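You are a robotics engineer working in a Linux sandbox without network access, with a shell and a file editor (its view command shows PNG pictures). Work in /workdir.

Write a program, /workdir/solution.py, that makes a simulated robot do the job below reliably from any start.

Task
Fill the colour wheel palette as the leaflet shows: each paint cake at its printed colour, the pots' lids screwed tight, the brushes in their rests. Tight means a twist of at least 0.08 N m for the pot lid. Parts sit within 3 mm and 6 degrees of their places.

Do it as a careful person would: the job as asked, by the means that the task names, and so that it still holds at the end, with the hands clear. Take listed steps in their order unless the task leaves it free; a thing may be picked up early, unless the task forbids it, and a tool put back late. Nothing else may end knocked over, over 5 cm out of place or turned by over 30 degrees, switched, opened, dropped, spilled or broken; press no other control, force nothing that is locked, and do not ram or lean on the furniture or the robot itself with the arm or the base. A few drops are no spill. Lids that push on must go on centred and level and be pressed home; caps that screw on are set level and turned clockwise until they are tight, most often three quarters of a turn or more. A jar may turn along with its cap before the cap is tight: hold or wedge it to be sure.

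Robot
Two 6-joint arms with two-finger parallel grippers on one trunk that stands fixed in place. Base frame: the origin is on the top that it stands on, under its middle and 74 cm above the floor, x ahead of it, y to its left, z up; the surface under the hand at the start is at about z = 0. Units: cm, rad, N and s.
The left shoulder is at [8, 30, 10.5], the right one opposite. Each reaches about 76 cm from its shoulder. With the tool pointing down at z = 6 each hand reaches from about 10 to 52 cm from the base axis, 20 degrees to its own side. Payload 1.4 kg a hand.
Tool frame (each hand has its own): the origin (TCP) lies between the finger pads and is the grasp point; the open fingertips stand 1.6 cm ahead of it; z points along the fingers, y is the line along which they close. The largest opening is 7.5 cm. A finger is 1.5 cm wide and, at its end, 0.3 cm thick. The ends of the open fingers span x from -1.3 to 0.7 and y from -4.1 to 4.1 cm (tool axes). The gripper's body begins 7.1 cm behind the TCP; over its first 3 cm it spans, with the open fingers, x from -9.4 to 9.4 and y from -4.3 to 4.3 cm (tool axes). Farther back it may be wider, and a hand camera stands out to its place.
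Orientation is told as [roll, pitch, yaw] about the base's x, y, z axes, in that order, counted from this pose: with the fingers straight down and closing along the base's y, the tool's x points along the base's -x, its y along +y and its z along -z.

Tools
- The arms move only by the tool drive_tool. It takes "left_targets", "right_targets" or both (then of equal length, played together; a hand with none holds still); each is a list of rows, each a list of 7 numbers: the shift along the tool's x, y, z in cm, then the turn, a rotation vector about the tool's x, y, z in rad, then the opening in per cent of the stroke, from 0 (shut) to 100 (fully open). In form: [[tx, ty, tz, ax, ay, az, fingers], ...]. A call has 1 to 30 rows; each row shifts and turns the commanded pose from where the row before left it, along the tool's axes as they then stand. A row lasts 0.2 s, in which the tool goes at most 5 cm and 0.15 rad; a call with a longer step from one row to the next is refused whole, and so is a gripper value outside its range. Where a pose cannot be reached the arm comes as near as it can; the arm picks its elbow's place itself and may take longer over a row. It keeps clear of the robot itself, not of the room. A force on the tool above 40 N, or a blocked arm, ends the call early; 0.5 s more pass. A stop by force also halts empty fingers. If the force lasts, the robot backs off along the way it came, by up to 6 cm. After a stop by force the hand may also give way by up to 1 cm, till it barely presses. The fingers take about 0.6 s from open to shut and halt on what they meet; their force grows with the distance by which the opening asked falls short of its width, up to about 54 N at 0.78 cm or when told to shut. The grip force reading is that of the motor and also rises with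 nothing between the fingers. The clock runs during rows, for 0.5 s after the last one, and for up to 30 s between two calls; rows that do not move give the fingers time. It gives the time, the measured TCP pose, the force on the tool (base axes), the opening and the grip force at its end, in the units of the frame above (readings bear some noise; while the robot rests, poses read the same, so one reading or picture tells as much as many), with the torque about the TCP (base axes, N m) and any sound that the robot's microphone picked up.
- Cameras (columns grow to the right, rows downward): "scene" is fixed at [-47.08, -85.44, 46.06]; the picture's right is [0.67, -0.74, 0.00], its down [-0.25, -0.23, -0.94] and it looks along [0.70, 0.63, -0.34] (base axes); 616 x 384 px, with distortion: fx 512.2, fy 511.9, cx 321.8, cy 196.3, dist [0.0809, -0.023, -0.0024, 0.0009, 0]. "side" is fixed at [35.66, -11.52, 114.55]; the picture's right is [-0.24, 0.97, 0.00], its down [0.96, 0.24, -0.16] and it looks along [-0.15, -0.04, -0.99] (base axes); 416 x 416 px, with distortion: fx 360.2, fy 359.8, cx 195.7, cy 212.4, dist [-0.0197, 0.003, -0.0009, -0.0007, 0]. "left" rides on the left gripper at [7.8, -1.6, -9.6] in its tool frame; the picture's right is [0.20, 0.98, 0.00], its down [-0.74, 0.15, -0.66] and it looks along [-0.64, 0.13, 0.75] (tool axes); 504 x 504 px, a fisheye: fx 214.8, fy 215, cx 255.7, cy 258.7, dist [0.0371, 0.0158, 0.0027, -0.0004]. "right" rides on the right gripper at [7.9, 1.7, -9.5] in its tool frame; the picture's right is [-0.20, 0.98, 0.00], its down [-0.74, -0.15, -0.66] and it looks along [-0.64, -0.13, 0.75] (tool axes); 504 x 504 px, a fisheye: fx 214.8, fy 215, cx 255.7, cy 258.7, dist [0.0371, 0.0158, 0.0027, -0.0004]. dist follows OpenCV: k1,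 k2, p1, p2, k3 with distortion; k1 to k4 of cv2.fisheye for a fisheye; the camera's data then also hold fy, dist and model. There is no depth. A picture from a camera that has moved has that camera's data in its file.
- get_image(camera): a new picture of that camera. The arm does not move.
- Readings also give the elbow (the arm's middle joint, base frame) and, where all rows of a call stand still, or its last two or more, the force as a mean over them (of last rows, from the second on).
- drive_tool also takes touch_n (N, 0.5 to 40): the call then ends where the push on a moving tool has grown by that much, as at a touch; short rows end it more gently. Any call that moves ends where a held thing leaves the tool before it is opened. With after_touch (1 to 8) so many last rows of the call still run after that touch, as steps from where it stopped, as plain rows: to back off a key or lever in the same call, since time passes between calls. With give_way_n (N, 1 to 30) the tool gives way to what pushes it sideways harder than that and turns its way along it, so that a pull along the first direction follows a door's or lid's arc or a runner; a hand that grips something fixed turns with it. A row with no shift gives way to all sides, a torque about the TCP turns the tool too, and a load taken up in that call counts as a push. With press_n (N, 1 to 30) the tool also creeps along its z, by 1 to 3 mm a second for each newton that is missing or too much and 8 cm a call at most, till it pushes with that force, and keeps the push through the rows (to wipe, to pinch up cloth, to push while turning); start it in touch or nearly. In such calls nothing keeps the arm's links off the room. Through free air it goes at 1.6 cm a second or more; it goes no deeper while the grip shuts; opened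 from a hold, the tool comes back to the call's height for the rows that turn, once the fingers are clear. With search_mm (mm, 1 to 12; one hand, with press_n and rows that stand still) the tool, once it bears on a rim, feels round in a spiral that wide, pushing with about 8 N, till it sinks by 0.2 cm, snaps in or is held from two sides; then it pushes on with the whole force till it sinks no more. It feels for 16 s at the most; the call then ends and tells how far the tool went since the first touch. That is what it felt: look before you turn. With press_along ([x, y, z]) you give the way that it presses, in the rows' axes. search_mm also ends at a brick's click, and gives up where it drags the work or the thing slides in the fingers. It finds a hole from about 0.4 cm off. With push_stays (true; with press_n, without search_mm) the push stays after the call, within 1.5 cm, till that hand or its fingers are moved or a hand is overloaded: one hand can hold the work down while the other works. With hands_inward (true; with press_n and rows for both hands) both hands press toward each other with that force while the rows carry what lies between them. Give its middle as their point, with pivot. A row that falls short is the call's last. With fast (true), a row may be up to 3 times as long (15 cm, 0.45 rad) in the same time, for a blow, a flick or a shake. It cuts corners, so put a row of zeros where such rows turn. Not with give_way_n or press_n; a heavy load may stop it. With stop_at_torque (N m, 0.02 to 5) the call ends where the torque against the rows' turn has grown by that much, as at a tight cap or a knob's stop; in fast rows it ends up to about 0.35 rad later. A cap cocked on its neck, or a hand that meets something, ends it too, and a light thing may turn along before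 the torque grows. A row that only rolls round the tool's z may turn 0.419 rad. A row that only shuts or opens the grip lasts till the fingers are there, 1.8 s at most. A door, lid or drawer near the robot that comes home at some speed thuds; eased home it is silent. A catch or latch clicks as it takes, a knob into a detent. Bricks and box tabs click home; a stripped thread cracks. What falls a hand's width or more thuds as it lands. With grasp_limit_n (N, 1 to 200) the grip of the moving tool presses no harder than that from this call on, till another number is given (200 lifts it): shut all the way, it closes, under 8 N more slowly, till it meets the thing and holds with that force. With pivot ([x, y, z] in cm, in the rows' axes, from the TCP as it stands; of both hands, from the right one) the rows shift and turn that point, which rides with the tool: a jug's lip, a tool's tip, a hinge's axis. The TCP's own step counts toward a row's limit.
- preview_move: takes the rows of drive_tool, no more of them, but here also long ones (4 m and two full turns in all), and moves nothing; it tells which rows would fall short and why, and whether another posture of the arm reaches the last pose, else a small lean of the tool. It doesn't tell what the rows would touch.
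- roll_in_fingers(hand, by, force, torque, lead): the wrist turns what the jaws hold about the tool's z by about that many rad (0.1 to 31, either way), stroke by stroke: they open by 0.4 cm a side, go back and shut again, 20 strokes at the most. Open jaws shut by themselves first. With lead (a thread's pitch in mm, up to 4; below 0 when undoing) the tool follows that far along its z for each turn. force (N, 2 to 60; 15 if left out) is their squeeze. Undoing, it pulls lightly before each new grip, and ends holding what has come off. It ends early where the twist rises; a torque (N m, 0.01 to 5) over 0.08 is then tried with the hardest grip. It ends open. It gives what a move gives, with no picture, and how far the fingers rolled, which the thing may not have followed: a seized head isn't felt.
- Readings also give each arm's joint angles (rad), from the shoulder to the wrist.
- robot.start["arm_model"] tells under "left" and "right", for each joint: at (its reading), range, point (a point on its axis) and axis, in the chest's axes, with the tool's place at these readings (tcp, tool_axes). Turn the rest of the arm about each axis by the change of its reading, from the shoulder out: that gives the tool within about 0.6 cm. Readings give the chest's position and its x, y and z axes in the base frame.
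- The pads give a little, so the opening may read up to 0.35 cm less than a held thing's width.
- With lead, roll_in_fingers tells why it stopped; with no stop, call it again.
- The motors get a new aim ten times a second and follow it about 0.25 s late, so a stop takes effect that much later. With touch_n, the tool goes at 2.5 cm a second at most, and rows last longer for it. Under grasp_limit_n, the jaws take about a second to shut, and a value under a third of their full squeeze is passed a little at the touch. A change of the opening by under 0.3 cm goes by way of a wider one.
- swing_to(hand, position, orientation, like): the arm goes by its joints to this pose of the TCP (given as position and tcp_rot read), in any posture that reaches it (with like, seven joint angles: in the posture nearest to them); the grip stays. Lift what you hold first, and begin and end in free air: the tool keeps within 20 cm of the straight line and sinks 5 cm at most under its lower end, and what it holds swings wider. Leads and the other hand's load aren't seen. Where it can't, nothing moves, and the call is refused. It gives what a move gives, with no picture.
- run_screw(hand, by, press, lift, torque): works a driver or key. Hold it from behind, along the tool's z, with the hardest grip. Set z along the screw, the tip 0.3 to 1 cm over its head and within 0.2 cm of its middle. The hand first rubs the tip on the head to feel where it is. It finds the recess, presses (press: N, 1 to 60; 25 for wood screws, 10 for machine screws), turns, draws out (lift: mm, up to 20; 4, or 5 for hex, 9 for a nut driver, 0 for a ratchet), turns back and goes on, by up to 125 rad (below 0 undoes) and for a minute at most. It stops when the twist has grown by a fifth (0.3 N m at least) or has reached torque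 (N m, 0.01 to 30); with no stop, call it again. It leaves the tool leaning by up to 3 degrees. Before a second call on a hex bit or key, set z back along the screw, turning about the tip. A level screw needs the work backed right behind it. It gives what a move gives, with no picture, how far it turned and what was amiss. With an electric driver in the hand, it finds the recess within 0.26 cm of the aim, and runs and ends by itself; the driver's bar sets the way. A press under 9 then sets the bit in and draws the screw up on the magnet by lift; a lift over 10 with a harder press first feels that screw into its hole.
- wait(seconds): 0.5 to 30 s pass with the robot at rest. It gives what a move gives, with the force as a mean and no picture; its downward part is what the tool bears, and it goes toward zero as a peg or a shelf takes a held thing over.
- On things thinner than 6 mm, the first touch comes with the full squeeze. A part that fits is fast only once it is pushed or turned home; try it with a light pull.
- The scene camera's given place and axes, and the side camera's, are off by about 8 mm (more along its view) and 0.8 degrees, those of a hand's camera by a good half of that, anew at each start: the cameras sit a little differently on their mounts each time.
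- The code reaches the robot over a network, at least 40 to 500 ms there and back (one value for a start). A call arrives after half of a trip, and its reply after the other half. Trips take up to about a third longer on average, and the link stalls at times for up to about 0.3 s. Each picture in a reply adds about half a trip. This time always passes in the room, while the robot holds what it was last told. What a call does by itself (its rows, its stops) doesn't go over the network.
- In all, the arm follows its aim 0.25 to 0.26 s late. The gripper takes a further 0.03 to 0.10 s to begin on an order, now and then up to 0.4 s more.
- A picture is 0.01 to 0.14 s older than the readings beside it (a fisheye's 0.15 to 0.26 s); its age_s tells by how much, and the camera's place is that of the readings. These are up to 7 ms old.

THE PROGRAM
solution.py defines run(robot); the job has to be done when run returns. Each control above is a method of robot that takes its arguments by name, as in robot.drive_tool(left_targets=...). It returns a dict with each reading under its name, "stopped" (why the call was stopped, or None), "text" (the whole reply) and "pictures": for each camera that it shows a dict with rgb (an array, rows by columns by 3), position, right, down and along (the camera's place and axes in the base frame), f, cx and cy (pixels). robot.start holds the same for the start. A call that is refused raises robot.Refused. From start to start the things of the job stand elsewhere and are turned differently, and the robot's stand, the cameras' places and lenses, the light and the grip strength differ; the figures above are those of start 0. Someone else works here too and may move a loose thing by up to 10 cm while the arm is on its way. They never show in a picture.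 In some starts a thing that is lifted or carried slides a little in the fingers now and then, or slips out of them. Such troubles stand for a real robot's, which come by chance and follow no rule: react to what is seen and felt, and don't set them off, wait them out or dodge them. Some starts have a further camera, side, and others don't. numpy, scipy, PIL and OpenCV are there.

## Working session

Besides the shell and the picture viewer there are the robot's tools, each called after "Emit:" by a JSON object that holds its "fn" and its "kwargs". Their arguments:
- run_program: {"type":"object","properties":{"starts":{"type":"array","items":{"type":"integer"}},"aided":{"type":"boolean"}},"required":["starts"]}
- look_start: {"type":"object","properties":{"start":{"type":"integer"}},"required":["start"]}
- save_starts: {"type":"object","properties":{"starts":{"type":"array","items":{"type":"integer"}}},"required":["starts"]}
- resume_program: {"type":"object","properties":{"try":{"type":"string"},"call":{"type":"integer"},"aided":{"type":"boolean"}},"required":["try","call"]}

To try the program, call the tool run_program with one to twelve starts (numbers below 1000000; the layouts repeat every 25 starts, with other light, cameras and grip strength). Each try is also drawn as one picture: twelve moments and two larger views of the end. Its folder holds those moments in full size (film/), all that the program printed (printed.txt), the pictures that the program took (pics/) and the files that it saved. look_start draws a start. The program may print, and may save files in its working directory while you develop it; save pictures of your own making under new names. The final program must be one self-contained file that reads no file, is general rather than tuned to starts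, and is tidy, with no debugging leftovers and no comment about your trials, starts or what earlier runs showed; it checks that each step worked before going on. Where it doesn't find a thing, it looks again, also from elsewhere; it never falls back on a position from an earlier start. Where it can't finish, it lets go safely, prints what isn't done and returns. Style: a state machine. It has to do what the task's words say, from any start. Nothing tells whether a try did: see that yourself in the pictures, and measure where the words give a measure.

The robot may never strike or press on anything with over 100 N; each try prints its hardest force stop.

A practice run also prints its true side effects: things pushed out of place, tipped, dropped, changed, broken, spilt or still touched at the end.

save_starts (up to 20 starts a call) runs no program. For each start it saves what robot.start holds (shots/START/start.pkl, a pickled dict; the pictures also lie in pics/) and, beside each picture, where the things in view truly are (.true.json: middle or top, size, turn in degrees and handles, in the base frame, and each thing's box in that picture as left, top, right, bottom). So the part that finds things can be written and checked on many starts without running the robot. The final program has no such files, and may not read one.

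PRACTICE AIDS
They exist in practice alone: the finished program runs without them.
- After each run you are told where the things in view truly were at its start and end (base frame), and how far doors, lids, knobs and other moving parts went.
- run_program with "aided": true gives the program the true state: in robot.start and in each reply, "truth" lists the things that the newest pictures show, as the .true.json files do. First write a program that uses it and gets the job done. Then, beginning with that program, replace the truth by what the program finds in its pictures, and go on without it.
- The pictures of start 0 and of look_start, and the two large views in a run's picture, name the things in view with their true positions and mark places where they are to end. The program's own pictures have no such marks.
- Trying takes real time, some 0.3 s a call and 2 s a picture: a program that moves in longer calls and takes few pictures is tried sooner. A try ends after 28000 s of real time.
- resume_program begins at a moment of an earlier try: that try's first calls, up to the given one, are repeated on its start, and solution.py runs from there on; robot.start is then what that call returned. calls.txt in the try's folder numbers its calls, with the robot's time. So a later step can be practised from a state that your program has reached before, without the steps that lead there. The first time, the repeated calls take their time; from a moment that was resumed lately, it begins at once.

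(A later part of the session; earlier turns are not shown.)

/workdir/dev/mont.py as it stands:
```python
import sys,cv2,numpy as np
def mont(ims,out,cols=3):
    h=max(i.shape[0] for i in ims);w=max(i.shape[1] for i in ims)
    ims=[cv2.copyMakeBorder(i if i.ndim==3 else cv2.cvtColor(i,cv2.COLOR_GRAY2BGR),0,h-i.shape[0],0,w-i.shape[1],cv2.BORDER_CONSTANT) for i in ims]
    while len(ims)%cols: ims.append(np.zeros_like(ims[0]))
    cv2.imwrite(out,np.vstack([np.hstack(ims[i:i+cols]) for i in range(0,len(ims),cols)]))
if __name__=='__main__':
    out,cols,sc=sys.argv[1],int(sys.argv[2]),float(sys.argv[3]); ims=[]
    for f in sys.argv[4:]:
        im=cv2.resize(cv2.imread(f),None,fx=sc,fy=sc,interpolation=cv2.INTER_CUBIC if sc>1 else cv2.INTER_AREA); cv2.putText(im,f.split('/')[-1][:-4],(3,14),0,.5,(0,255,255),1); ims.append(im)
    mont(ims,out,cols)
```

```bash
cd /workdir; cat src/i_parts.py
```

```text
# ------------------------------------------------------------------ finding the parts

def edge_field(above):
    """The direction of the edges in an overhead picture, as doubled angles, at most 1 long."""
    level = np.log(above.rgb + 15)
    across, along = [cv2.Sobel(level, cv2.CV_32F, 1 - k, k) / 8 for k in (0, 1)]
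    field = ((across + 1j * along) ** 2).sum(-1)
    return field / (cv2.dilate(abs(field), np.ones((3, 3))) + 0.001) * above.shown


def outline_guesses(view, kind, floor):
    """Poses at which a picture shows the outline of a part's top."""
    above = Overhead(view, floor + kind.height, 0.22)
    lines = kind.shape.lines[kind.shape.lines[:, 0, 2] > kind.height - 0.1]
    if kind is POT:
        lines = lines[norm(lines[:, 0, :2]) < 1.5]
    points, normals = lines[:, 0] @ (1, 1j, 0), lines[:, 2] @ (1, 1j, 0)
    field, offsets = edge_field(above), above.offsets(abs(points).max() + 0.4)
    yaws = np.radians(np.arange(0, 180, 12)) if kind is SPONGE else np.zeros(1)
    scores = []
    for spin in np.exp(1j * yaws):
        near = np.exp(-(abs(offsets[..., None] - spin * points) / 0.16) ** 2)
        scores.append(above.match(field, (near * np.conj(spin * normals) ** 2).sum(-1)).real)
    best = np.argmax(scores, 0)
    return [flat(*above.points[at][:2], floor, yaws[best[at]]) for at in above.peaks(np.max(scores, 0), 0.35, 1.5, 30)]


def brush_guesses(view, height):
    """Poses at which a picture shows a dark green bar."""
    above = Overhead(view, height, 0.18)
    red, green, blue = np.moveaxis(np.log(above.rgb + 12), -1, 0)
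    field = np.clip(green - 0.75 * red - 0.25 * blue, -0.2, 0.3) * above.shown
    offsets, yaws, scores = above.offsets(6.5), np.radians(np.arange(0, 180, 5)), []
    for spin in np.exp(-1j * yaws):
        along, across = abs((offsets * spin).real), abs((offsets * spin).imag)
        sides = [above.match(field, (along < 6) * ((across < 0.35) * 1.0 - (abs((offsets * spin).imag - s) < 0.35))).real
                 for s in (1.15, -1.15)]
        scores.append(np.minimum(*sides))
    best = np.argmax(scores, 0)
    return [flat(*above.points[at][:2], height, yaws[best[at]]) for at in above.peaks(np.max(scores, 0), 0.03, 1.4, 6)]


def brush_colours(view, places, blockers, xs, offsets):
    """For like poses of a brush: how green and how red some lines along its axis are, and which bits are in sight."""
    middle = places[len(places) // 2]
    across = unit(np.cross((1, 0, 0), carry(inv(middle), view.eye)))
    lines = np.outer(xs, (1, 0, 0)) + np.array(offsets)[:, None, None] * across
    shown = view.shows(carry(middle, lines), 0.05).all(0)
    if blockers is not None:
        shown &= ~blockers.hide(view.eye, carry(middle, lines[0]))
    colours = np.log(view.colours(view.pixels(np.array([carry(places, line) for line in lines]))) + 12)
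    return colours @ (-0.75, 1, -0.25), colours @ (1, -1, 0), shown


def brush_bands(view, place, blockers, xs):
    """Along a brush: running sums of how much each bit looks like its green handle and its red-brown bristles."""
    green, red, shown = brush_colours(view, place[None], blockers, xs, (0.0, 0.15, -0.15, 0.9, -0.9))
    own, beside = green[:3, 0].mean(0), green[3:, 0].max(0)
    handle = np.median(np.r_[own[shown & (own > beside + 0.1)], beside.min()])
    bands = np.array([(own - beside) / np.maximum(0.45 * (handle - beside), 0.06),
                      (red[:3, 0].mean(0) - red[3:, 0].mean(0)) / 0.07])
    nearness = np.sqrt(norm(view.eye - place[:3, 3]) / norm(view.eye - carry(place, np.outer(xs, (1, 0, 0)))))
    return np.cumsum(np.clip(2.5 * (bands - 1), -1, 1) * shown * nearness, 1) * (xs[1] - xs[0])


def along_brush(views, place, blockers, farthest, loyalty=0.0):
    """Slide a brush along its axis, either way round, till its colours suit the pictures.

    Gives its pose, its score and its lead over the other way round; loyalty is the start that the given way has.
    """
    xs, shifts, ways = np.arange(-18, 18.01, 0.1), np.arange(-farthest, farthest + 0.01, 0.05), np.array([[1], [-1]])
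    scores = -0.3 * abs(shifts) / farthest - loyalty * (ways < 0)
    for view in np.atleast_1d(views):
        eye = carry(inv(place), view.eye)
        green, red = brush_bands(view, place, blockers, xs)
        tail, collar, root, tip = [shifts + ways * x + radius * (shifts + ways * x - eye[0]) / norm(eye[1:]) - 0.05
                                   for x, radius in BRUSH_BANDS]
        scores += ways * (np.interp(collar, xs, green) - np.interp(tail, xs, green))
        scores += ways * (np.interp(tip, xs, red) - np.interp(root, xs, red))
    way, shift = np.unravel_index(scores.argmax(), scores.shape)
    return place @ flat(shifts[shift], 0, 0, way * math.pi), scores.max(), np.ptp(scores.max(1))


def fit_brush(view, place, blockers, rough):
    """Fit a brush; one that is seen for the first time has to show which end is which."""
    starts = spread_round(place, y=(0.4 if rough else 1.0, 0.1), yaw=(0.08, 0.01))
    green, _, shown = brush_colours(view, starts, blockers, np.arange(-12, 12.1, 0.4), (0.0, 0.3, -0.3, 0.75, -0.75))
    axis = starts[(np.clip(green[:3].mean(0) - green[3:].max(0) - 0.05, 0.0, 0.5) @ shown).argmax()]
    start, score, lead = along_brush(view, axis, blockers, *((7.0, 0.0) if rough else (4.5, 1.3)))
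    if score < (6.0 if rough else 3.0) or rough and lead < 1.0:
        return Fit(place)
    return fit_shape(view, BRUSH.shape, start, [0.03, 0.4, 0.3, 0.001, 0.01, 0.08], blockers, 4.0)


def refit(view, kind, place, blockers, rough=False):
    """Fit a part that rests at about the given pose."""
    if kind is BRUSH:
        return fit_brush(view, place, blockers, rough)
    if rough:
        starts = spread_round(place, x=(0.6, 0.3), y=(0.6, 0.3), yaw=(0.8, 0.1)) if kind is POT else place[None]
    else:
        starts = spread_round(place, x=(1.2, 0.2), y=(1.2, 0.2), z=(0.6, 0.6))
    slack = [0.5, 0.5, 0.3 if rough else 0.5, 0.01, 0.01, 0.001 if kind.round else 0.2]
    return best_fit(view, kind.shape, starts, slack, blockers, 4.0, 2 if rough else 3)


def against_table(colours, table):
    """Colours as logs against the table's: brightness, red over green, blue over green."""
    red, green, blue = np.moveaxis(np.log((colours + 8) / (table + 8)), -1, 0)
    return np.stack([(red + green + blue) / 3, red - green, blue - green], -1)


def colour_of(view, kind, place, blockers):
    """A part's colour against that of the table round it, or None."""
    if kind is BRUSH:
        face = np.outer(np.linspace(-6, 4.5, 22), (1, 0, 0))
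    else:
        radii, height = ((1.9, 2.05), 3.6) if kind is POT else ((0.4, 0.8, 1.15), kind.height)
        face = np.concatenate([outline(r, r, r)[0] for r in radii]) + height * UP
    aside = np.array([5.5, 7.0] if kind is BRUSH else [2.0, 3.0, 4.5]) + kind.width / 2
    ground = np.concatenate([outline(r, r, r, 0.8)[0] for r in aside]) + place[:3, 3] * (1, 1, 0)
    ground = view.colours(view.pixels(ground[view.shows(ground, 0.4) & ~blockers.hide(view.eye, ground, 0.3)]))
    wood = (ground[:, :2] + 8 > (1.08, 1.05) * (ground[:, 1:] + 8)).all(1)
    face = carry(place, face)
    face = view.colours(view.pixels(face[view.shows(face)]))
    if len(face) < 8 or wood.sum() < max(8, 0.35 * len(wood)):
        return None
    return against_table(np.median(face, 0), np.median(ground[wood], 0))


class Spot:
    """A loose part that was seen somewhere; a fallen one may lie in any way, also on the palette."""

    def __init__(self, kind, place, colour, coarse, fallen=False):
        self.kind, self.place, self.colour, self.coarse = kind, place, colour, coarse
        self.weight, self.trust, self.fallen, self.fumbles = coarse ** -2, 1.0, fallen, 0

    @property
    def middle(self):
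        return carry(self.place, self.kind.middle)

    @property
    def astray(self):
        """Whether it has to be set down level on the table before it is taken to its place."""
        lies_level = self.kind is BRUSH and min(abs(self.place[2, 3] - z) for z in (BRUSH.floor, REST_HEIGHT)) < 0.01
        return self.fallen and not lies_level

    def solids(self):
        return self.kind.shape.solids_at(self.place)

    def overlaps(self, other):
        """Whether two sightings are too near each other to be two things."""
        return Solids(self.solids()).gap(other.middle[None])[0] < (1.3 if self.kind is other.kind is BRUSH else 0.4)

    def unlike(self, name):
        hue = 0.11 if self.kind is LID else 0.075
        return norm((self.colour - self.kind.colours[name]) / (0.2 if self.kind is CAKE else 0.3, hue, hue))

    def merge(self, other):
        if other.coarse < 1.4 * self.coarse:
            self.place, self.coarse = other.place, other.coarse
        self.colour = np.average([self.colour, other.colour], 0, [self.weight, other.weight])
        self.weight, self.trust = self.weight + other.weight, min(self.trust + 1, 2.5)


def detect(view, blockers):
    """All parts that a picture shows standing on the table."""
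    guesses = [(kind, place) for kind in (CAKE, LID, POT, DISH, SPONGE) for place in outline_guesses(view, kind, 0.0)]
    guesses += [(BRUSH, place) for place in brush_guesses(view, STAND_HEIGHT)]
    found, spots = [], []
    for kind, place in guesses:
        middle = carry(place, kind.middle)[None]
        colour = colour_of(view, kind, place, blockers)
        if colour is None or blockers.gap(middle)[0] < 1.0 or blockers.hide(view.eye, middle + 0.8 * UP)[0]:
            continue
        spot = Spot(kind, place, colour, grain(view.eye, middle[0]))
        if min(map(spot.unlike, kind.colours)) < 3.6:
            fit = refit(view, kind, place, blockers, True)
            if fit.share > 0.62 and fit.count > 24:
                spot.place = level(fit.place, place[2, 3])
                found.append((fit.share + 0.2 * (kind is POT), spot))
    for _, spot in sorted(found, key=lambda item: -item[0]):
        taken = Solids([item for other in spots for item in other.solids()])
        top = spot.place[:3, 3] + spot.kind.height * UP
        if taken.gap(spot.middle[None])[0] > 0.8 and not taken.hide(view.eye, top[None], -0.2)[0]:
            spots.append(spot)
    return spots


def fit_held(view, kind, hold, way):
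    """Fit a part in the fingers, where it was taken or has slid to; also tells whether it has swung round."""
    frame, taken = flat(0, 0, 0, way), view.tool @ hold

    def fit(swing, starts, prior):
        slack = abs(frame[:3, :3]) @ np.array([(0.25, 0.004), (0.05, swing), (0.25, 0.004 if kind.round else 0.04)])
        return best_fit(view, kind.shape, starts @ inv(frame), slack.T.ravel(), None, 2.5, 4, prior, -0.05)

    kept = fit(0.06 if kind is BRUSH else 0.02, spread_round(taken @ frame, x=(0.9, 0.12), z=(0.6, 0.2)), taken)
    if kind is BRUSH and kept.share > 0.45:
        place, score, _ = along_brush(view, kept.place, None, 4.5, 1.5)
        kept.place = place if score > 2.0 else kept.place
    if kept.share > 0.8:
        return kept, False
    middle = pose(kind.middle)
    swung = best_of(fit(0.06, spread_round(taken @ frame @ middle @ pose(rotation=about(1, swing)), x=(1.0, 0.2),
                                           z=(0.8, 0.2)) @ inv(middle), None) for swing in (-0.6, -0.4, -0.2, 0.2, 0.4, 0.6))
    return (swung, True) if swung.merit > kept.merit + 0.12 and swung.count > 1.15 * kept.count + 3 else (kept, False)


def fit_seated(views, kind, seat, blockers):
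    """Fit a part that is taken to sit in its place, with no more than its play there."""
    slack = [0.03 if kind is BRUSH else 0.1, 0.1, 0.12 if kind is LID else 0.05, 0.005, 0.005, 0.02]
    if kind is BRUSH:
        seat, score, _ = along_brush(views, seat, blockers, 4.5, 1.3)
        if score < 2.0 * len(views):
            return Fit(seat)
    starts = spread_round(seat, x=(2 * slack[0], 0.2 if kind is BRUSH else 0.1), y=(0.2, 0.1))
    return best_fit(views, kind.shape, starts, slack, blockers, 2.5, 2, seat)


def fit_fallen(views, kind, starts, blockers, keep=3, lean=0.15):
    """Fit a part that may lie in any way."""
    upright = abs(starts[0, 2, :3])
    slack = np.r_[0.55 - 0.15 * upright, np.maximum(0.15 * upright, lean) * (1, 1, 0.01 if kind.round else 1)]
    slack = [0.1, 0.5, 0.4, 0.001, 0.08, 0.08] if kind is BRUSH else slack
    return best_fit(views, kind.shape, starts, slack, blockers, 4.0, keep)


def fit_askew(views, kind, seat, blockers):
    """Fit a part that has caught on the rim of its place."""
    middle = pose(kind.middle)
    leans = [(0.0, 0.0)] + [(tilt * math.cos(way), tilt * math.sin(way))
                            for tilt in (0.17, 0.36) for way in np.arange(8) * math.pi / 4]
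    if kind is BRUSH:
        leans = [(0.0, tilt) for tilt in (-0.1, 0.0, 0.1)]
    around = spread_round(seat @ middle @ flat(0, 0, 0.5), x=(1.2, 0.2), y=(1.2, 0.2))
    return best_of(fit_fallen(views, kind, around @ pose(rotation=turn((*lean, 0.0))) @ inv(middle), blockers, 1)
                   for lean in leans)
```

```bash
cd /workdir; cat src/k_plans.py; cat dev/lib.py | head -80
```

```text
# ------------------------------------------------------------------ choosing how to take and put a part

PITCHES = np.radians((0, 10, 20, 30, 38, 45, 50, -10, -20, -30))
PICK_ROOM, PUT_ROOM = 1.3, 0.7


def hover_for_pick(kind):
    return max(kind.height, 0.5) - kind.tips + 2.0


def hover_for_put(kind):
    return kind.rim + 1.0


def posture_costs(linkage, tools, hover, opening, solids):
    """How awkward each tool pose is: it has to be in reach and clear, also when raised to hover."""
    joints = np.array([linkage.joints(shifted(tools, rise * UP)) for rise in (0.3, hover)])
    room = linkage.room(joints).min(0)
    costs, able = np.full(room.shape, np.inf), room > 0.07
    body = Body(linkage, opening)
    gaps = body.gaps(joints[:, able], solids).min(0)
    gaps = np.where(body.radii > 1.3, gaps / 2 - 0.05, gaps)
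    awkward = np.log1p(np.exp((0.7 - gaps) / 0.25).sum(-1) / 4) + 0.06 / room[able]
    awkward += np.interp(joints[0, able, 2], (0.3, 0.8, 1.15), (3.0, 0.5, 0.0)) + 1.5 * linkage.dislike(joints[1, able])
    costs[able] = np.where(gaps.min(-1) > 0.15, awkward + np.square(joints[0, able]) @ (0, 0, 0, 0, 0.6, 0.06), np.inf)
    return costs


class Hand:
    """The ways in which one arm can hold a kind of part, among the given obstacles."""

    def __init__(self, arm, kind, solids):
        self.arm, self.kind, self.solids = arm, kind, solids
        pitches, ways = np.array(list(itertools.product(PITCHES, kind.ways))).T
        self.offer(np.array(list(map(kind.grip, pitches, ways))), pitches, ways)

    def offer(self, grips, pitches, ways):
        self.grips, self.pitches, self.ways = grips, pitches, ways
        self.widths = np.where(abs(np.sin(ways)) > 0.5, 2 * self.kind.hull[:, 0].max(), self.kind.width)
        return self

    def holding(self, move):
        """Keep to the one way in which the part now sits in the fingers."""
        return self.offer(shifted(inv(self.arm.hold), 0.2 * UP)[None], np.zeros(1), np.array([move.way]))

    def by_the_middle(self):
        """Take the part by its middle, from whichever side; this is for one that does not stand upright."""
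        angles, ways = np.array(list(itertools.product(np.radians(np.arange(0, 360, 4)), self.kind.ways))).T
        grips = pose(self.kind.middle, about(2, ways) @ about(1, angles) @ TOOL_DOWN) @ flat(0, 0, 0.4 - FINGER_END)
        return self.offer(grips, np.zeros(len(ways)), ways)

    def costs(self, places, hover, room):
        """For each grip and each of some poses of the part, what it costs to hold it there."""
        tools = places @ self.grips[:, None]
        costs, downward = np.full(tools.shape[:2], np.inf), tools[..., 2, 2] < -0.3
        for width in set(self.widths):
            some = downward & (self.widths == width)[:, None]
            costs[some] = posture_costs(self.arm.linkage, tools[some], hover, width + room, self.solids)
        return costs + (1.2 * self.pitches ** 2 + 0.3 * (self.widths - self.kind.width))[:, None]

    def pick_costs(self, place):
        return self.costs(place @ self.kind.turns, hover_for_pick(self.kind), PICK_ROOM)

    def put_costs(self, place):
        return self.costs(place @ self.kind.turns, hover_for_put(self.kind), PUT_ROOM)

    def seat_costs(self, palette, part):
        """As put_costs, but the camera has to see the palette, and a lid has to turn on from there."""
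        place = palette @ part.seat
        costs = self.put_costs(place) + 3.0 * (self.pitches[:, None] + 0.05) ** 2
        cameras = place @ self.kind.turns @ self.grips[:, None] @ self.arm.linkage.mount
        points = carry(inv(cameras), carry(palette, PALETTE.lines[::20, 0]))
        seen = ((unit(points)[..., 2] > 0.5) & (unit(points)[..., 1] < 0.3)).mean(-1)
        costs += 0.25 / (seen + 0.01)
        if self.kind is LID:
            costs = np.mean([np.roll(costs, k, 1) for k in (0, 0, 0, 1, 2, 3, 4, 5, 6)], 0) + 8 * self.pitches[:, None] ** 2
        if self.kind.round:
            costs += 25 * np.maximum(-self.pitches - 0.18, 0)[:, None]
        return costs


class Move:
    """One arm takes a part from a place and puts it at another; both are turned to suit the grip."""

    def __init__(self, hand, source, pick_costs, goal, put_costs, final):
        totals = pick_costs.min(1) + put_costs.min(1)
        k = totals.argmin()
        self.arm, self.grip, self.width, self.way = hand.arm, hand.grips[k], hand.widths[k], hand.ways[k]
        self.source = source @ hand.kind.turns[pick_costs[k].argmin()]
        self.turn = hand.kind.turns[put_costs[k].argmin()]
        self.goal, self.final, self.cost = goal @ self.turn, final, totals[k]
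        self.opening = self.width + PICK_ROOM


def free_places(scene, spot, near, count):
    """Places on the table, well clear of everything, where a part may be set down for a while."""
    known = [s.middle for s in scene.spots] + [Linkage(side).foot[:3, 3] for side in SIDES]
    known += list(carry(scene.palette, outline(*BOARD_HALF, 0.1, 8.0)[0])) + scene.cleared
    hull = cv2.convexHull(np.array(known, np.float32)[:, :2].copy())
    points = np.array([p for p in scene.table_points(2.0) if cv2.pointPolygonTest(hull, tuple(p[:2]), False) > 0])
    yaws = np.radians((0, 45, 90, 135) if spot.kind is BRUSH else (0,))
    places = np.concatenate([pose(points * (1, 1, 0) + spot.kind.floor * UP, about(2, yaw_of(spot.place) + yaw))
                             for yaw in yaws])
    gaps = Solids(scene.furniture() + scene.things(spot)).gap(carry(places, spot.kind.hull)).min(1)
    liking = np.minimum(gaps, 3.5) - 0.08 * np.mean([norm(places[:, :3, 3] - point) for point in near], 0)
    chosen = []
    for k in np.argsort(-liking):
        if gaps[k] > 1.8 and all(norm((places[k] - other)[:3] * (3, 3, 0, 1)).sum() > 4.5 for other in chosen):
            chosen.append(places[k])
            if len(chosen) == count:
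                break
    return chosen


def plan_righting(scene, hands, spot):
    """The move that takes a toppled part to a free place of the table, and turns it toward upright on the way.

    One that is let go at a small lean falls upright; one that lies upside down is first put on its side.
    """
    kind, moves = spot.kind, []
    leans = [lean for lean in np.radians((0, 25, -25, 88, -88, 97, -97, 180)) if abs(lean) < tilt_of(spot.place) + 0.1]
    rotations = np.array([about(2, yaw) @ about(1, lean) @ about(2, -way)
                          for lean in leans for way in kind.ways for yaw in ALL_ROUND[::2]])
    rests = pose(np.outer(-(kind.hull @ rotations[:, 2].T).min(0), UP), rotations)
    penalties = np.interp(rotations[:, 2, 2], (-1.0, -0.13, 0.04, 0.9, 1.0), (30.0, 15.0, 12.0, 1.5, 0.0))
    for hand in hands:
        picks = hand.by_the_middle().pick_costs(spot.place)
        for place in free_places(scene, spot, [hand.arm.linkage.base[:3, 3], scene.palette[:3, 3]], 5):
            goals = shifted(rests, place[:3, 3])
            puts = hand.costs(goals, hover_for_put(kind), PUT_ROOM)
            cramped = 12.0 - 0.5 * (puts < 6.0).sum(0)
            puts += penalties + np.maximum(cramped, 0.0) * (penalties > 10)
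            best = (picks.min(1)[:, None] + puts).min(0).argmin()
            moves.append(Move(hand, spot.place, picks, goals[best], puts[:, [best]], False))
    return min(moves, key=lambda move: move.cost)


def plan_move(scene, hands, part, spot, working):
    """The next move for a part: straight to its place, or first to where it is better taken from."""
    if spot.kind is not BRUSH and tilt_of(spot.place) > 0.8:
        return plan_righting(scene, hands, spot)
    picks = [hand.pick_costs(spot.place) + 0.15 * (hand.arm is not working) for hand in hands]
    seats = [hand.seat_costs(scene.palette, part) for hand in hands]
    seat = scene.palette @ part.seat
    moves = [Move(hand, spot.place, pick, seat, put + (np.inf if spot.astray else 0.0), True)
             for hand, pick, put in zip(hands, picks, seats)]
    bounds = min(pick.min() for pick in picks) + min(put.min() for put in seats) + 3.5
    if min(move.cost for move in moves) > bounds:
        takers = [hand.arm.linkage.base[:3, 3] for hand, costs in zip(hands * 2, picks + seats) if costs.min() < np.inf]
        for place in free_places(scene, spot, takers + [spot.middle], 16):
            onward = min(Move(hand, place, hand.pick_costs(place), seat, put, True).cost
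                         for hand, put in zip(hands, seats) if put.min() < np.inf)
            for hand, pick in zip(hands, picks):
                if pick.min() < np.inf and onward < np.inf:
                    moves.append(Move(hand, spot.place, pick, place, hand.put_costs(place), False))
                    moves[-1].cost += onward + 0.5
    return min(moves, key=lambda move: move.cost)


class Drag:
    """Shut fingertips, pressed on a part that no hand can take, draw it to where one can."""

    LEANS = np.array([about(2, heading) @ about(1, -tilt) @ about(2, roll) @ TOOL_DOWN
                      for tilt in np.radians((0, 15, 30, 45, 56, 63, 68))
                      for heading in np.radians(np.arange(0, 360, 30) if tilt else [0])
                      for roll in np.radians(np.arange(0, 360, 30))])

    def __init__(self, hand, spot, shift, onward):
        linkage = hand.arm.linkage
        outward = spot.middle - linkage.base[:3, 3]
        rotations = about(2, math.atan2(outward[1], outward[0])) @ self.LEANS
        top = np.r_[(spot.middle + 0.5 * unit(shift))[:2], carry(spot.place, spot.kind.hull)[:, 2].max()]
        tools = pose(top + np.outer(FINGER_FRONT * abs(rotations[:, 2, 0]), UP), rotations) @ inv(Arm.TIPS)
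        costs = posture_costs(linkage, tools, hover_for_pick(spot.kind), 0.0, hand.solids)
        able = costs < np.inf
        for share in (0.5, 1.0):
            costs[able] += posture_costs(linkage, shifted(tools[able], share * shift), 2.0, 0.0, hand.solids) / 2
        self.arm, self.source, self.shift, self.opening = hand.arm, spot.place, shift, 0.0
        self.tool, self.cost = tools[costs.argmin()], costs.min() + onward
        self.grip = inv(self.source) @ self.tool


def plan_drag(scene, hands, spot):
    """The best way to draw a part out, or None."""
    things, hull = Solids(scene.furniture() + scene.things(spot)), carry(spot.place, spot.kind.hull)
    choices = []
    for way, length in itertools.product(about(2, np.arange(32) * math.pi / 16)[:, :, 0], np.arange(3.5, 16, 1.5)):
        along = np.linspace(0, length, 12)
        gaps = things.gap(hull + along[:, None, None] * way).min(1)
        squeeze = (np.minimum(gaps[0] + 0.3 * along, 2.0) - gaps).max()
        if squeeze < 1.5 and gaps.min() > min(gaps[0] - 0.2, 0.4):
            costs = [hand.pick_costs(shifted(spot.place, length * way)).min() for hand in hands]
            choices.append((min(costs) + 0.25 * length + 2.0 * squeeze, length * way))
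    choices = sorted((choice for choice in choices if choice[0] < np.inf), key=lambda choice: choice[0])
    drags = [Drag(hand, spot, shift, cost) for cost, shift in choices[:12] for hand in hands]
    return min((drag for drag in drags if drag.cost < np.inf), key=lambda drag: drag.cost, default=None)
import sys,glob,pickle,json,time; sys.path.insert(0,'/workdir/dev')
for _f in sorted(glob.glob('/workdir/src/[a-z]_*.py')): exec(compile(open(_f).read(),_f,'exec'))
import geo
from mont import mont
from xlib import rpy
np.set_printoptions(linewidth=200,suppress=True,precision=3)
def draw(v,items,box=None,s=2,gam=.8):
    x0,y0,x1,y1=box or (0,0,504,340)
    im=cv2.resize((255*(np.clip(v.rgb,0,255)[max(y0,0):y1,max(x0,0):x1,::-1]/255)**gam).astype('u1'),None,fx=s,fy=s,interpolation=cv2.INTER_CUBIC)
    for sh,T in items:
        P=carry(T,sh.edges(carry(inv(T),v.eye))[:,0])
        for u in v.pixels(P): cv2.circle(im,tuple(((u-[max(x0,0),max(y0,0)]+.5)*s-.5).round().astype(int).tolist()),1 if s>=2 else 0,(0,0,255),-1)
    return im
def around(v,p,r=45):
    u=v.pixels(np.array(p,float)).astype(int); return (u[0]-r,u[1]-r,u[0]+r,u[1]+r)
def rawviews(run):
    L=pickle.load(open(run+'/log.pkl','rb'));fs=[f for f in sorted(glob.glob(run+'/pics/*.png')) if '/000_' not in f];out=[];last=L[0][2];K={s:Linkage(s) for s in SIDES}
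    for n,kw,r in L:
        if n in('drive_tool','wait','roll_in_fingers'): last=r
        if n=='get_image':
            p=geo.load(fs[len(out)]);s=kw['camera']
            v=View(p,s,K[s],K[s].joints(reading_pose(last,s)),last[s+'_opening']);v.read=last;v.pic=p;v.file=fs[len(out)];out.append(v)
    return L[0][2],out,K
def allviews(run):
    tr,Tp,L=pickle.load(open('/workdir/dev/all.pkl','rb'))[run];out=[]
    for d in L: v=View.__new__(View);v.__dict__.update(d);out.append(v)
    return tr,Tp,out
def look(v,p,half=4.5,n=400,gam=.7,items=(),raw=True):
    p=np.array(p,float);z=unit(p-v.eye);x=unit(np.cross(z,UP));y=np.cross(z,x);g=np.linspace(-half,half,n)
    uv=v.pixels(p+g[None,:,None]*x+g[:,None,None]*y).astype('f4')
    im=cv2.remap(np.asarray(v.pic['rgb'],'f4') if raw else v.rgb,uv,None,cv2.INTER_LANCZOS4);im=(255*(np.clip(im,0,255)[...,::-1]/255)**gam).astype('u1').copy()
    for sh,T in items:
        P=carry(T,sh.edges(carry(inv(T),v.eye))[:,0] if hasattr(sh,'edges') else sh)-v.eye;P=P*(norm(p-v.eye)/(P@z))[:,None]
        for a,b in zip(P@x,P@y): cv2.circle(im,(int(round((a+half)/2/half*(n-1))),int(round((b+half)/2/half*(n-1)))),1,(0,0,255),-1)
    return im
def save(ims,cols=4): mont(ims,'/workdir/v/a.png',cols)
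def ortho(v,T,x0,x1,y0,y1,z,s=40,gam=.7,grid=1):
    a,b=np.meshgrid(np.arange(x0,x1,1/s),np.arange(y1,y0,-1/s));P=carry(T,np.stack([a,b,a*0+z],-1))
    im=cv2.remap(np.asarray(v.pic['rgb'],'f4'),v.pixels(P).astype('f4'),None,cv2.INTER_LANCZOS4);im=(255*(np.clip(im,0,255)[...,::-1]/255)**gam).astype('u1').copy()
    if grid:
        for x in range(math.ceil(x0),math.ceil(x1),grid):
            cv2.putText(im,str(x),(int((x-x0)*s)-6,12),0,.4,(0,0,255),1)
            for y in range(math.ceil(y0),math.ceil(y1),grid): cv2.circle(im,(int((x-x0)*s),int((y1-y)*s)),1,(0,0,255),-1)
        for y in range(math.ceil(y0),math.ceil(y1),grid): cv2.putText(im,str(y),(0,int((y1-y)*s)+4),0,.4,(0,0,255),1)
    return im
def jobviews(run):
    run='/workdir/runs/'+run;st,V,K=rawviews(run);J=pickle.load(open(run+'/job.pkl','rb'))
    for s in K: K[s].lens=J['link'][s][0];K[s].set_errors(J['link'][s][1])
    for v in V: v.aim(K[v.side])
    sc=Scene();sc.palette=J['palette'];sc.leaflet=J['leaflet']
    L=pickle.load(open(run+'/log.pkl','rb'));tr={}
    for n,kw,r in L:
        for t in (r or {}).get('truth',[]): tr[t['name'],tuple(t['centre'])]=t
    return sc,V,K,list(tr.values())
class Run:
    """a logged run: views (aimed by the calibration of the next state snapshot), snapshots, notes"""
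    def __init__(s,name):
        s.dir=glob.glob('/workdir/runs/'+name+'*')[0];s.L=L=pickle.load(open(s.dir+'/log.pkl','rb'))
        fs=[f for f in sorted(glob.glob(s.dir+'/pics/*.png'),key=lambda f:int(f.split('/')[-1].split('_')[0])) if '/000_' not in f];s.states=[kw for n,kw,r in L if n=='state'];s.notes=[kw for n,kw,r in L if n=='note']
        s.V=[];st=None;last=None;s.calls={r['n']:(n,kw,r) for n,kw,r in L if r and 'n' in r};s.fs=fs
        for n,kw,r in L:
            if n=='state': st=kw
            if n=='get_image': last=r
            if n=='view': s.V.append(dict(kw,state=st,file=fs[len(s.V)],truth=last.get('truth',[]),t=last.get('time_s')))
        s.byn={v['n']:k for k,v in enumerate(s.V)}
    def link(s,side,snap=None):
        a=(snap or s.states[-1]['snap'])['arms'][side];K=Linkage(side);K.lens=a['lens'];K.set_errors(a['errors']);return K
    def view(s,k):
        d=s.V[k];p=geo.load(d['file']);v=View(p,d['side'],s.link(d['side']),d['joints'],d['opening']);v.pic=p;v.d=d;v.hold=d['hold'];v.snap=d['state']['snap'];return v
    def at(s,n): return s.view(s.byn[n])
    def scene(s,snap):
        sc=Scene();sc.palette,sc.leaflet,sc.stand,sc.cleared=snap['palette'],snap['leaflet'],snap['stand'],list(snap['cleared'])
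        for p,d in zip(sc.parts,snap['parts']): p.__dict__.update({k:v for k,v in d.items() if k not in('kind','under')})
        for d in snap['spots']: o=Spot.__new__(Spot);o.__dict__.update(d);o.kind=globals()[d['kind'][1]];sc.spots.append(o)
        return sc
def after(R,n):
    "the snapshot of the first state that begins after call n"
    return next(s['snap'] for s in R.states if s['n']>=n)
def closeup(R,n,half=5,overlay=True,size=500,slack=None):
    v=R.at(n);sn=v.snap;sc=R.scene(sn);p=sc.parts[sn['part']];items=[]
```

```bash
cd /workdir; grep -n "lid" runs/019_start168/trace.txt | head -5; awk '$1>=585 && $1<=720' runs/019_start168/trace.txt | cut -c1-190 | head -90; cat runs/019_start168/printed.txt
```

```text
460:569 749    plan lid right final True cost 4.0 pitch 10 [ 39.117 -30.091   0.75 ] 
461:569 749 reach lid right
462:572 752 grasp lid right
465:576 758 carry lid right
466:578 763 align lid right
586 771 align lid right
587 771    load True [-0.106  0.016 -0.051  0.     0.012 -0.   ]
587 771    palette [ 0.015  0.05   0.077 -0.003  0.002  0.005] [-0.174  0.044  1.405  0.021  0.045  0.054]
587 771 insert lid right
590 775 align lid right
591 775    load True [-0.072  0.021 -0.073  0.     0.009  0.   ]
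591 775    palette [-0.016 -0.025  0.084 -0.001  0.003 -0.002] [-0.09  -0.029  1.334  0.034  0.053  0.056]
595 779    settle [-0.414  0.125 -0.171] -> [-0.339  0.131 -0.064  0.005  0.005  0.024] 3
596 779    load True [-0.043  0.02  -0.107  0.     0.007  0.   ]
596 779    palette [-0.141  0.07   0.172 -0.002  0.005 -0.007] [-0.189  0.061  1.135  0.004  0.004  0.031]
599 783    settle [-0.363  0.103 -0.164] -> [-0.354  0.066 -0.174  0.002 -0.01   0.028] 3
600 783    load True [-0.012  0.023 -0.143 -0.    -0.018  0.   ]
600 783    palette [ 0.078 -0.114  0.133 -0.003  0.005  0.01 ] [-0.176  0.035  1.144  0.    -0.034  0.017]
603 787    settle [-0.35   0.078 -0.156] -> [-0.272  0.129 -0.099 -0.006 -0.044  0.027] 3
604 787    load True [-0.076  0.019 -0.099 -0.    -0.009 -0.   ]
604 787    palette [-0.078 -0.011  0.153 -0.002  0.005  0.002] [-0.254  0.052  1.211 -0.004 -0.035  0.025]
607 791    settle [-0.429  0.096 -0.089] -> [-0.412  0.142 -0.187 -0.012 -0.021  0.09 ] 3
608 791    load True [-0.117  0.026 -0.079 -0.    -0.01  -0.   ]
608 791    palette [ 0.059 -0.07   0.119 -0.002  0.005  0.001] [-0.21   0.066  1.174 -0.013 -0.022  0.09 ]
612 795    settle [-0.261  0.029 -0.236] -> [-0.245 -0.005 -0.011 -0.004  0.01   0.089] 3
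613 795    load True [-0.009  0.024 -0.165 -0.001 -0.009  0.   ]
613 795    palette [ 0.02   0.127  0.151 -0.003  0.005 -0.003] [ 0.048  0.072  1.167 -0.005  0.01   0.091]
617 800    settle [-0.334  0.108 -0.138] -> [-0.238  0.126 -0.104  0.006 -0.004  0.134] 3
618 800    load True [-0.015  0.024 -0.146 -0.001  0.026  0.   ]
618 800    palette [-0.04  -0.043  0.099 -0.001  0.005 -0.002] [-0.058  0.013  1.254  0.006  0.033  0.136]
622 805    settle [-0.359  0.062  0.011] -> [-0.228  0.123 -0.087  0.003  0.004  0.138] 3
623 805    load True [-0.05   0.026 -0.122 -0.     0.029  0.   ]
623 805    palette [-0.131 -0.071  0.108 -0.001  0.006  0.003] [-0.212  0.005  1.245  0.003  0.007  0.135]
627 810    settle [-0.379  0.078 -0.018] -> [-0.332  0.045 -0.014 -0.011  0.008 -0.031] 3
627 810    !! Setback('it does not come to rest over its place') 
627 810 recover lid right
628 811 rethink lid right
628 811 carry lid right
630 814 align lid right
631 814    load True [ 0.049  0.001 -0.235 -0.001 -0.005  0.   ]
631 814    palette [ 0.264  0.164  0.125 -0.002  0.002 -0.006] [ 0.258  0.495  1.873  0.003 -0.046 -0.001]
635 820    settle [0.251 0.574 0.495] -> [ 0.289  0.367  0.441 -0.002 -0.02  -0.107] 3
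636 820    load True [ 0.037  0.003 -0.219 -0.    -0.007 -0.   ]
636 820    palette [-0.056  0.101 -0.001 -0.005 -0.001 -0.006] [ 0.409  0.351  1.874  0.001 -0.025 -0.101]
640 824    settle [0.3   0.188 0.56 ] -> [ 0.342  0.055  0.571  0.003 -0.012  0.09 ] 3
641 824    load True [-0.051  0.016 -0.115 -0.     0.033  0.   ]
641 824    palette [ 0.077 -0.162  0.011 -0.004  0.     0.011] [ 0.458 -0.01   1.975  0.001  0.028  0.079]
645 829    settle [0.175 0.022 0.751] -> [ 0.146  0.007  0.602  0.    -0.021  0.001] 3
646 829    load True [-0.038  0.016 -0.125 -0.     0.03  -0.   ]
646 829    palette [-0.037  0.007 -0.012 -0.006  0.001 -0.001] [ 0.335 -0.021  1.935 -0.001 -0.024  0.002]
650 834    settle [0.211 0.03  0.683] -> [ 0.238 -0.049  0.634  0.002  0.005  0.009] 3
651 834    load True [-0.043  0.014 -0.12  -0.001  0.031  0.   ]
651 834    palette [ 0.05  -0.024 -0.001 -0.006  0.001 -0.001] [ 0.451 -0.016  1.932  0.002  0.004  0.01 ]
655 839    settle [0.171 0.079 0.715] -> [ 0.269  0.1    0.667 -0.001 -0.009  0.046] 3
656 839    load True [-0.047  0.014 -0.12  -0.001  0.031  0.   ]
656 839    palette [-0.077 -0.03   0.036 -0.005  0.002  0.004] [ 0.417 -0.019  1.937 -0.002 -0.008  0.042]
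660 844    settle [ 0.149 -0.058  0.672] -> [ 0.275  0.011  0.634 -0.    -0.007 -0.036] 3
661 844    load True [ 0.005  0.016 -0.188 -0.001 -0.009  0.   ]
661 844    palette [-0.004  0.08   0.027 -0.005  0.002 -0.003] [ 0.473  0.033  1.868 -0.001 -0.046 -0.032]
665 849    settle [ 0.362 -0.061  0.577] -> [ 0.369  0.097  0.573  0.009 -0.006  0.019] 3
666 849    load True [-0.016  0.014 -0.163 -0.001 -0.007  0.   ]
666 849    palette [-0.022 -0.133  0.    -0.005 -0.     0.004] [ 0.596 -0.013  1.916  0.01  -0.005  0.015]
670 854    settle [ 0.322 -0.024  0.699] -> [ 0.346  0.059  0.645 -0.    -0.018 -0.01 ] 3
670 854    !! Setback('it does not come to rest over its place') 
670 854 recover lid right
671 855 rethink lid right
671 855 carry lid right
673 858 align lid right
674 858    load True [-0.034  0.012 -0.117 -0.     0.022  0.   ]
674 858    palette [ 0.175  0.195  0.01   0.    -0.002 -0.006] [-0.696  0.238  1.963  0.009  0.045  0.008]
678 863    settle [-0.87   0.116  0.554] -> [-0.527  0.196  0.548  0.017  0.013  0.132] 3
679 863    load True [-0.02   0.007 -0.185 -0.     0.004  0.   ]
679 863    palette [ 0.054 -0.099 -0.047 -0.002 -0.003  0.008] [-0.326  0.167  1.844  0.02  -0.007  0.124]
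683 868    settle [-0.427  0.175  0.494] -> [-0.4    0.236  0.551 -0.002  0.016 -0.103] 3
684 868    load True [ 0.007 -0.012 -0.201  0.     0.005  0.   ]
684 868    palette [-0.091  0.076 -0.057 -0.004 -0.003 -0.009] [-0.202  0.237  1.88  -0.     0.015 -0.095]
688 873    settle [-0.22  -0.036  0.566] -> [-0.245  0.001  0.548  0.002  0.    -0.044] 3
689 873    load True [-0.062  0.015 -0.15  -0.     0.015 -0.   ]
689 873    palette [ 0.035 -0.06  -0.085 -0.002 -0.004  0.005] [-0.125  0.011  1.895  0.001  0.011 -0.049]
693 877    settle [-0.114  0.025  0.01 ] -> [-0.169  0.033 -0.174 -0.001  0.002 -0.037] 3
694 877    load True [-0.046  0.011 -0.169 -0.     0.015 -0.   ]
694 877    palette [-0.023 -0.036 -0.079 -0.003 -0.004 -0.002] [ 0.057  0.044  1.106  0.001  0.002 -0.035]
697 880    settle [-0.109  0.054 -0.194] -> [ 0.01   0.05  -0.116  0.004 -0.001 -0.039] 3
698 880    load True [-0.044  0.01  -0.169 -0.     0.018 -0.   ]
698 880    palette [ 0.025  0.168  0.013 -0.002 -0.002 -0.004] [ 0.041  0.031  1.106  0.001  0.001 -0.034]
698 880 insert lid right
699 882 screw lid right
707 902    settle [-0.295  0.381 -0.868] -> [ 0.08   0.243 -0.487  0.006 -0.002  0.071] 1
lid: it does not come to rest over its place
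lid: it does not come to rest over its place
the palette is filled
real 2064 cpu 94 calls 806 pics 163
```

```bash
cd /workdir; sed -n 60,173p src/c_models.py
```

```text
        shape.solid(0.3, 0.95, 0.0, BOARD_TOP, BOARD_TOP + 1.2, flat(x + end, y))
    return shape


def leaflet_shape():
    """The leaning sheet: its foot runs along x, and it leans back toward y."""
    shape = Shape(PALE)
    sheet = pose((0, 0, 0.35), about(0, math.radians(60))) @ flat(0, 14.9)
    points, normals = outline(21.15, 14.9, 0.05, 0.6)
    normals = normals @ sheet[:3, :3].T
    shape.add(carry(sheet, points), np.cross(sheet[:3, 2], normals), -normals)
    return shape.solid(21.3, 15.2, 0.0, -1.0, 0.3, sheet).solid(21.3, 9.0, 0.0, 0.0, 0.5, flat(0, 9.0))


def block(a, b, corner, height):
    eased = a - 0.03, b - 0.03, corner - 0.03
    shape = Shape().top(*eased, height - 0.03).foot(*eased, 0.03).underside(*eased)
    return shape.wall(a, b, corner, 0.0, height).solid(a, b, corner, 0.0, height)


def cake_shape():
    """A round cake of paint in a low pale pan."""
    shape = Shape().top(1.66, 1.66, 1.66, 1.78).foot(1.72, 1.72, 1.72, 0.52, PAINT).foot(1.78, 1.78, 1.78, 0.03, PALE)
    return shape.underside(1.78, 1.78, 1.78, PALE).wall(1.72, 1.72, 1.72, 0.55, 1.8).solid(1.75, 1.75, 1.75, 0.0, 1.8)


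def dish_shape():
    shape = Shape().top(2.63, 2.63, 2.63, 1.98).top(2.42, 2.42, 2.42, 1.98, inward=-0.35).foot(2.66, 2.66, 2.66, 0.03)
    return shape.underside(2.66, 2.66, 2.66).wall(2.69, 2.69, 2.69, 0.0, 2.0).solid(2.7, 2.7, 2.7, 0.0, 2.0)


def lid_shape():
    return block(2.07, 2.07, 2.07, 1.5).underside(1.84, 1.84, 1.84, CREASE)


def pot_shape():
    shape = block(2.2, 2.2, 0.5, 3.6).top(1.73, 1.73, 1.73, 4.97)
    shape.top(1.38, 1.38, 1.38, 4.97, inward=-0.35)
    return shape.wall(1.75, 1.75, 1.75, 3.6, 5.0).solid(1.75, 1.75, 1.75, 3.6, 5.0)


BRUSH_BANDS = ((-9.0, 0.0), (5.15, 0.5), (7.35, 0.36), (9.15, 0.0))


def brush_shape():
    """A brush about its middle, with the bristles toward x; its bands are the handle, the ferrule and the bristles."""
    profile = ((-9.0, 0.2), (-7.0, 0.42), (-5.0, 0.5), (5.2, 0.5), (7.4, 0.36), (8.1, 0.4), (9.3, 0.02))
    shape = Spindle(profile, ((5.2, -1), (7.4, 1), (-9.0, 1)))
    return shape.solid(0.5, 0.5, 0.5, -9.0, 9.0, pose(rotation=about(1, math.pi / 2)))


PALETTE, LEAFLET = palette_shape(), leaflet_shape()
BRUSH_STAND = Shape().solid(5.0, 3.2, 0.0, 0.0, 0.4)
BRUSH_STAND.solid(0.3, 2.6, 0.0, 0.0, 1.7, flat(4.0, 0)).solid(0.3, 2.6, 0.0, 0.0, 1.7, flat(-4.0, 0))
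STAND_HEIGHT, STAND_SPACING = 1.5, 3.15


class Kind:
    """A kind of part: its shape and colours, the turns that leave it as it is, and how it is held.

    tips is the height of the fingertips on it; rim is how deep it sinks into its place.
    """

    def __init__(self, shape, colours, turns, width, tips, rim, ways=(0.0,), axis=2):
        self.shape, self.colours, self.width, self.tips, self.rim, self.ways = shape, colours, width, tips, rim, ways
        self.turns = pose(rotation=about(axis, turns))
        self.round = axis == 2 and len(turns) > 4
        self.twist = 0.2 if self.round else 2.5
        frame, a, b, corner, low, high = shape.solids[0]
        ring = outline(a, b, corner, 0.9)[0]
        levels = np.linspace(low, high, max(2, round((high - low) / 1.5)))
        self.hull = carry(frame, np.concatenate([ring + z * UP for z in levels]))
        self.middle = self.hull.mean(0)
        self.height = max([0.0] + list(shape.lines[:, 0, 2]))
        self.floor, self.usual = (0.0, 0.0) if axis == 2 else (width / 2, STAND_HEIGHT)

    def grip(self, pitch, way):
        """The tool's pose in the part's frame, with the fingers' lowest corner at its set height."""
        corner = FINGER_FRONT * abs(math.sin(pitch))
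        fingers = pose((min(0.45 * math.tan(pitch), 0.6), 0, self.tips + corner), about(1, -pitch) @ TOOL_DOWN)
        return flat(0, 0, 0, way) @ fingers @ flat(0, 0, -FINGER_END)


# Colours are told against the table's, as logs: brightness, red over green, blue over green.
PAINTS = dict(pink=(0.02, 0.73, 0.72), red=(-0.45, 1.0, 0.22), orange=(-0.21, 0.51, -0.52), yellow=(0.0, 0.01, -1.08),
              green=(-0.47, -0.89, -0.44), teal=(-0.27, -1.1, 0.29), blue=(-0.35, -0.48, 0.95),
              purple=(-0.29, 0.26, 0.99), grey=(-0.04, -0.15, 0.27), brown=(-0.57, 0.21, 0.01),
              black=(-0.83, -0.14, 0.28), white=(0.56, -0.16, 0.26))
ALL_ROUND = np.radians(np.arange(0, 360, 10))
CAKE = Kind(cake_shape(), PAINTS, ALL_ROUND, 3.4, 0.85, 0.7)
DISH = Kind(dish_shape(), dict(dish=(0.25, -0.13, 0.2)), ALL_ROUND, 5.4, 0.9, 0.7)
SPONGE = Kind(block(2.55, 1.7, 0.2, 2.15), dict(sponge=(0.06, 0.01, -0.42)), (0.0, math.pi), 3.4, 1.0, 0.8,
              (0.0, math.pi / 2))
BRUSH = Kind(brush_shape(), dict(brush=(-0.4, -0.52, 0.1)), np.radians(np.arange(-45, 46, 5)), 1.0, -0.5, 0.7,
             (0.0, math.pi), axis=0)
POT = Kind(pot_shape(), dict(pot=(0.13, -0.31, 0.34)), np.radians((0, 90, 180, 270)), 4.4, 1.9, 1.4)
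LID = Kind(lid_shape(), dict(lid=(-0.42, -0.39, 0.59)), ALL_ROUND, 4.15, 0.35, 1.0)


class Part:
    """A part of the kit, with its place in the palette's frame; lost tells where one that fell was last known."""

    def __init__(self, name, kind, at, height=BOARD_TOP, under=None):
        self.name, self.kind, self.seat, self.under = name, kind, flat(*at, height), under
        self.seated, self.lost, self.setbacks, self.drags, self.turned = False, None, 0, 0, 0.0


def kit():
    """The parts, in the order of the leaflet's steps."""
    pots = [Part("pot", POT, at) for at in POT_SOCKETS]
    return ([Part(name, CAKE, WELLS[name]) for name in PAINTS]
            + [Part("dish", DISH, WHEEL), Part("sponge", SPONGE, SPONGE_SOCKET)]
            + [Part("brush", BRUSH, at, REST_HEIGHT) for at in BRUSH_RESTS] + pots
            + [Part("lid", LID, at, BOARD_TOP + POT.height - LID.rim, pot) for at, pot in zip(POT_SOCKETS, pots)])
```

```bash
cd /workdir; sed -n 80,140p dev/lib.py
```

```text
    v=R.at(n);sn=v.snap;sc=R.scene(sn);p=sc.parts[sn['part']];items=[]
    f=follow_palette(v,sc.palette,Solids(sc.seated()+([] if v.hold is None else p.kind.shape.solids_at(v.tool@v.hold))));P=f.place if f else sc.palette
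    nx=after(R,n)['arms'][v.side]
    T=v.tool@nx['hold'] if v.hold is not None else P@p.seat@sn['move']['turn']
    if v.hold is not None: T=fit_shape(v,p.kind.shape,T,slack or [.2,.2,.2,.03,.03,.03]).place
    if overlay: items=[(PALETTE,P),(p.kind.shape,T)]
    im=look(v,carry(T,p.kind.middle),half,size,items=items);cv2.putText(im,'%d %s'%(n,p.name),(5,18),0,.6,(0,255,255),2);return im
def events(run,pat):
    "call numbers of trace lines that match"
    return [int(l.split()[0]) for l in open(glob.glob('/workdir/runs/'+run+'*')[0]+'/trace.txt') if re.search(pat,l)]
TN=dict(dish='mixing dish',pot='water pot')
def truepal(tr):
    t=next((t for t in tr if 'palette' in t['name']),None)
    return None if t is None else flat(*t['centre'][:2],0,math.radians(t['yaw']))
def truepart(tr,name,near):
    c=[t for t in tr if t['name']==TN.get(name,name+' paint cake')]
    return min(c,key=lambda t:norm(np.array(t['centre'])-near)) if c else None
def inserts(R):
    "(view index, snapshot at insert, went in?)"
    out=[]
    for a,b in zip(R.states,R.states[1:]):
        if a['name']=='insert': out.append((R.byn[a['n']],a['snap'],b['name']!='recover'))
    return out
def heldpic(R,n,half=3.4,size=380,overlay=True):
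    v=R.at(n);sn=after(R,n);sc=R.scene(v.snap);p=sc.parts[v.snap['part']];T=v.tool@sn['arms'][v.side]['hold']
    im=look(v,carry(T,p.kind.middle)-.3*UP,half,size,items=[(p.kind.shape,T),(PALETTE,sn['local'])] if overlay else [])
    cv2.putText(im,'%s %d'%(R.dir[-3:],n),(5,18),0,.6,(0,255,255),2);return im
def reading_pose(reply, side):
    roll, pitch, yaw = reply[side + "_tcp_rot"]
    return pose(reply[side + "_position"], about(2, yaw) @ about(1, pitch) @ about(0, roll) @ TOOL_DOWN)
def rejob(R,n):
    "a Job as it stood at the first state that begins at or after call n"
    import p1
    sn=after(R,n);job=Job(p1.R);job.scene=R.scene(sn)
    for s in job.scene.spots: s.__dict__.setdefault('fumbles',0)
    job.points=job.scene.table_points();job.missed=job.scene.palette[:3,3]
    for s,a in job.arms.items():
        d=sn['arms'][s];a.linkage=R.link(s,sn);a.__dict__.update({k:v for k,v in d.items() if k not in('lens','errors','kind')});a.kind=d['kind'] and globals()[d['kind'][1]]
    job.arm=job.arms[sn['arm']];return job
def dropviews(d):
    out=[]
    for x in d['views']:
        v=View.__new__(View);v.__dict__.update(x);v.pic=geo.load(v.file);v.rgb=cv2.GaussianBlur(np.asarray(v.pic['rgb'],'f4'),(0,0),.7);out.append(v)
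    return out
```

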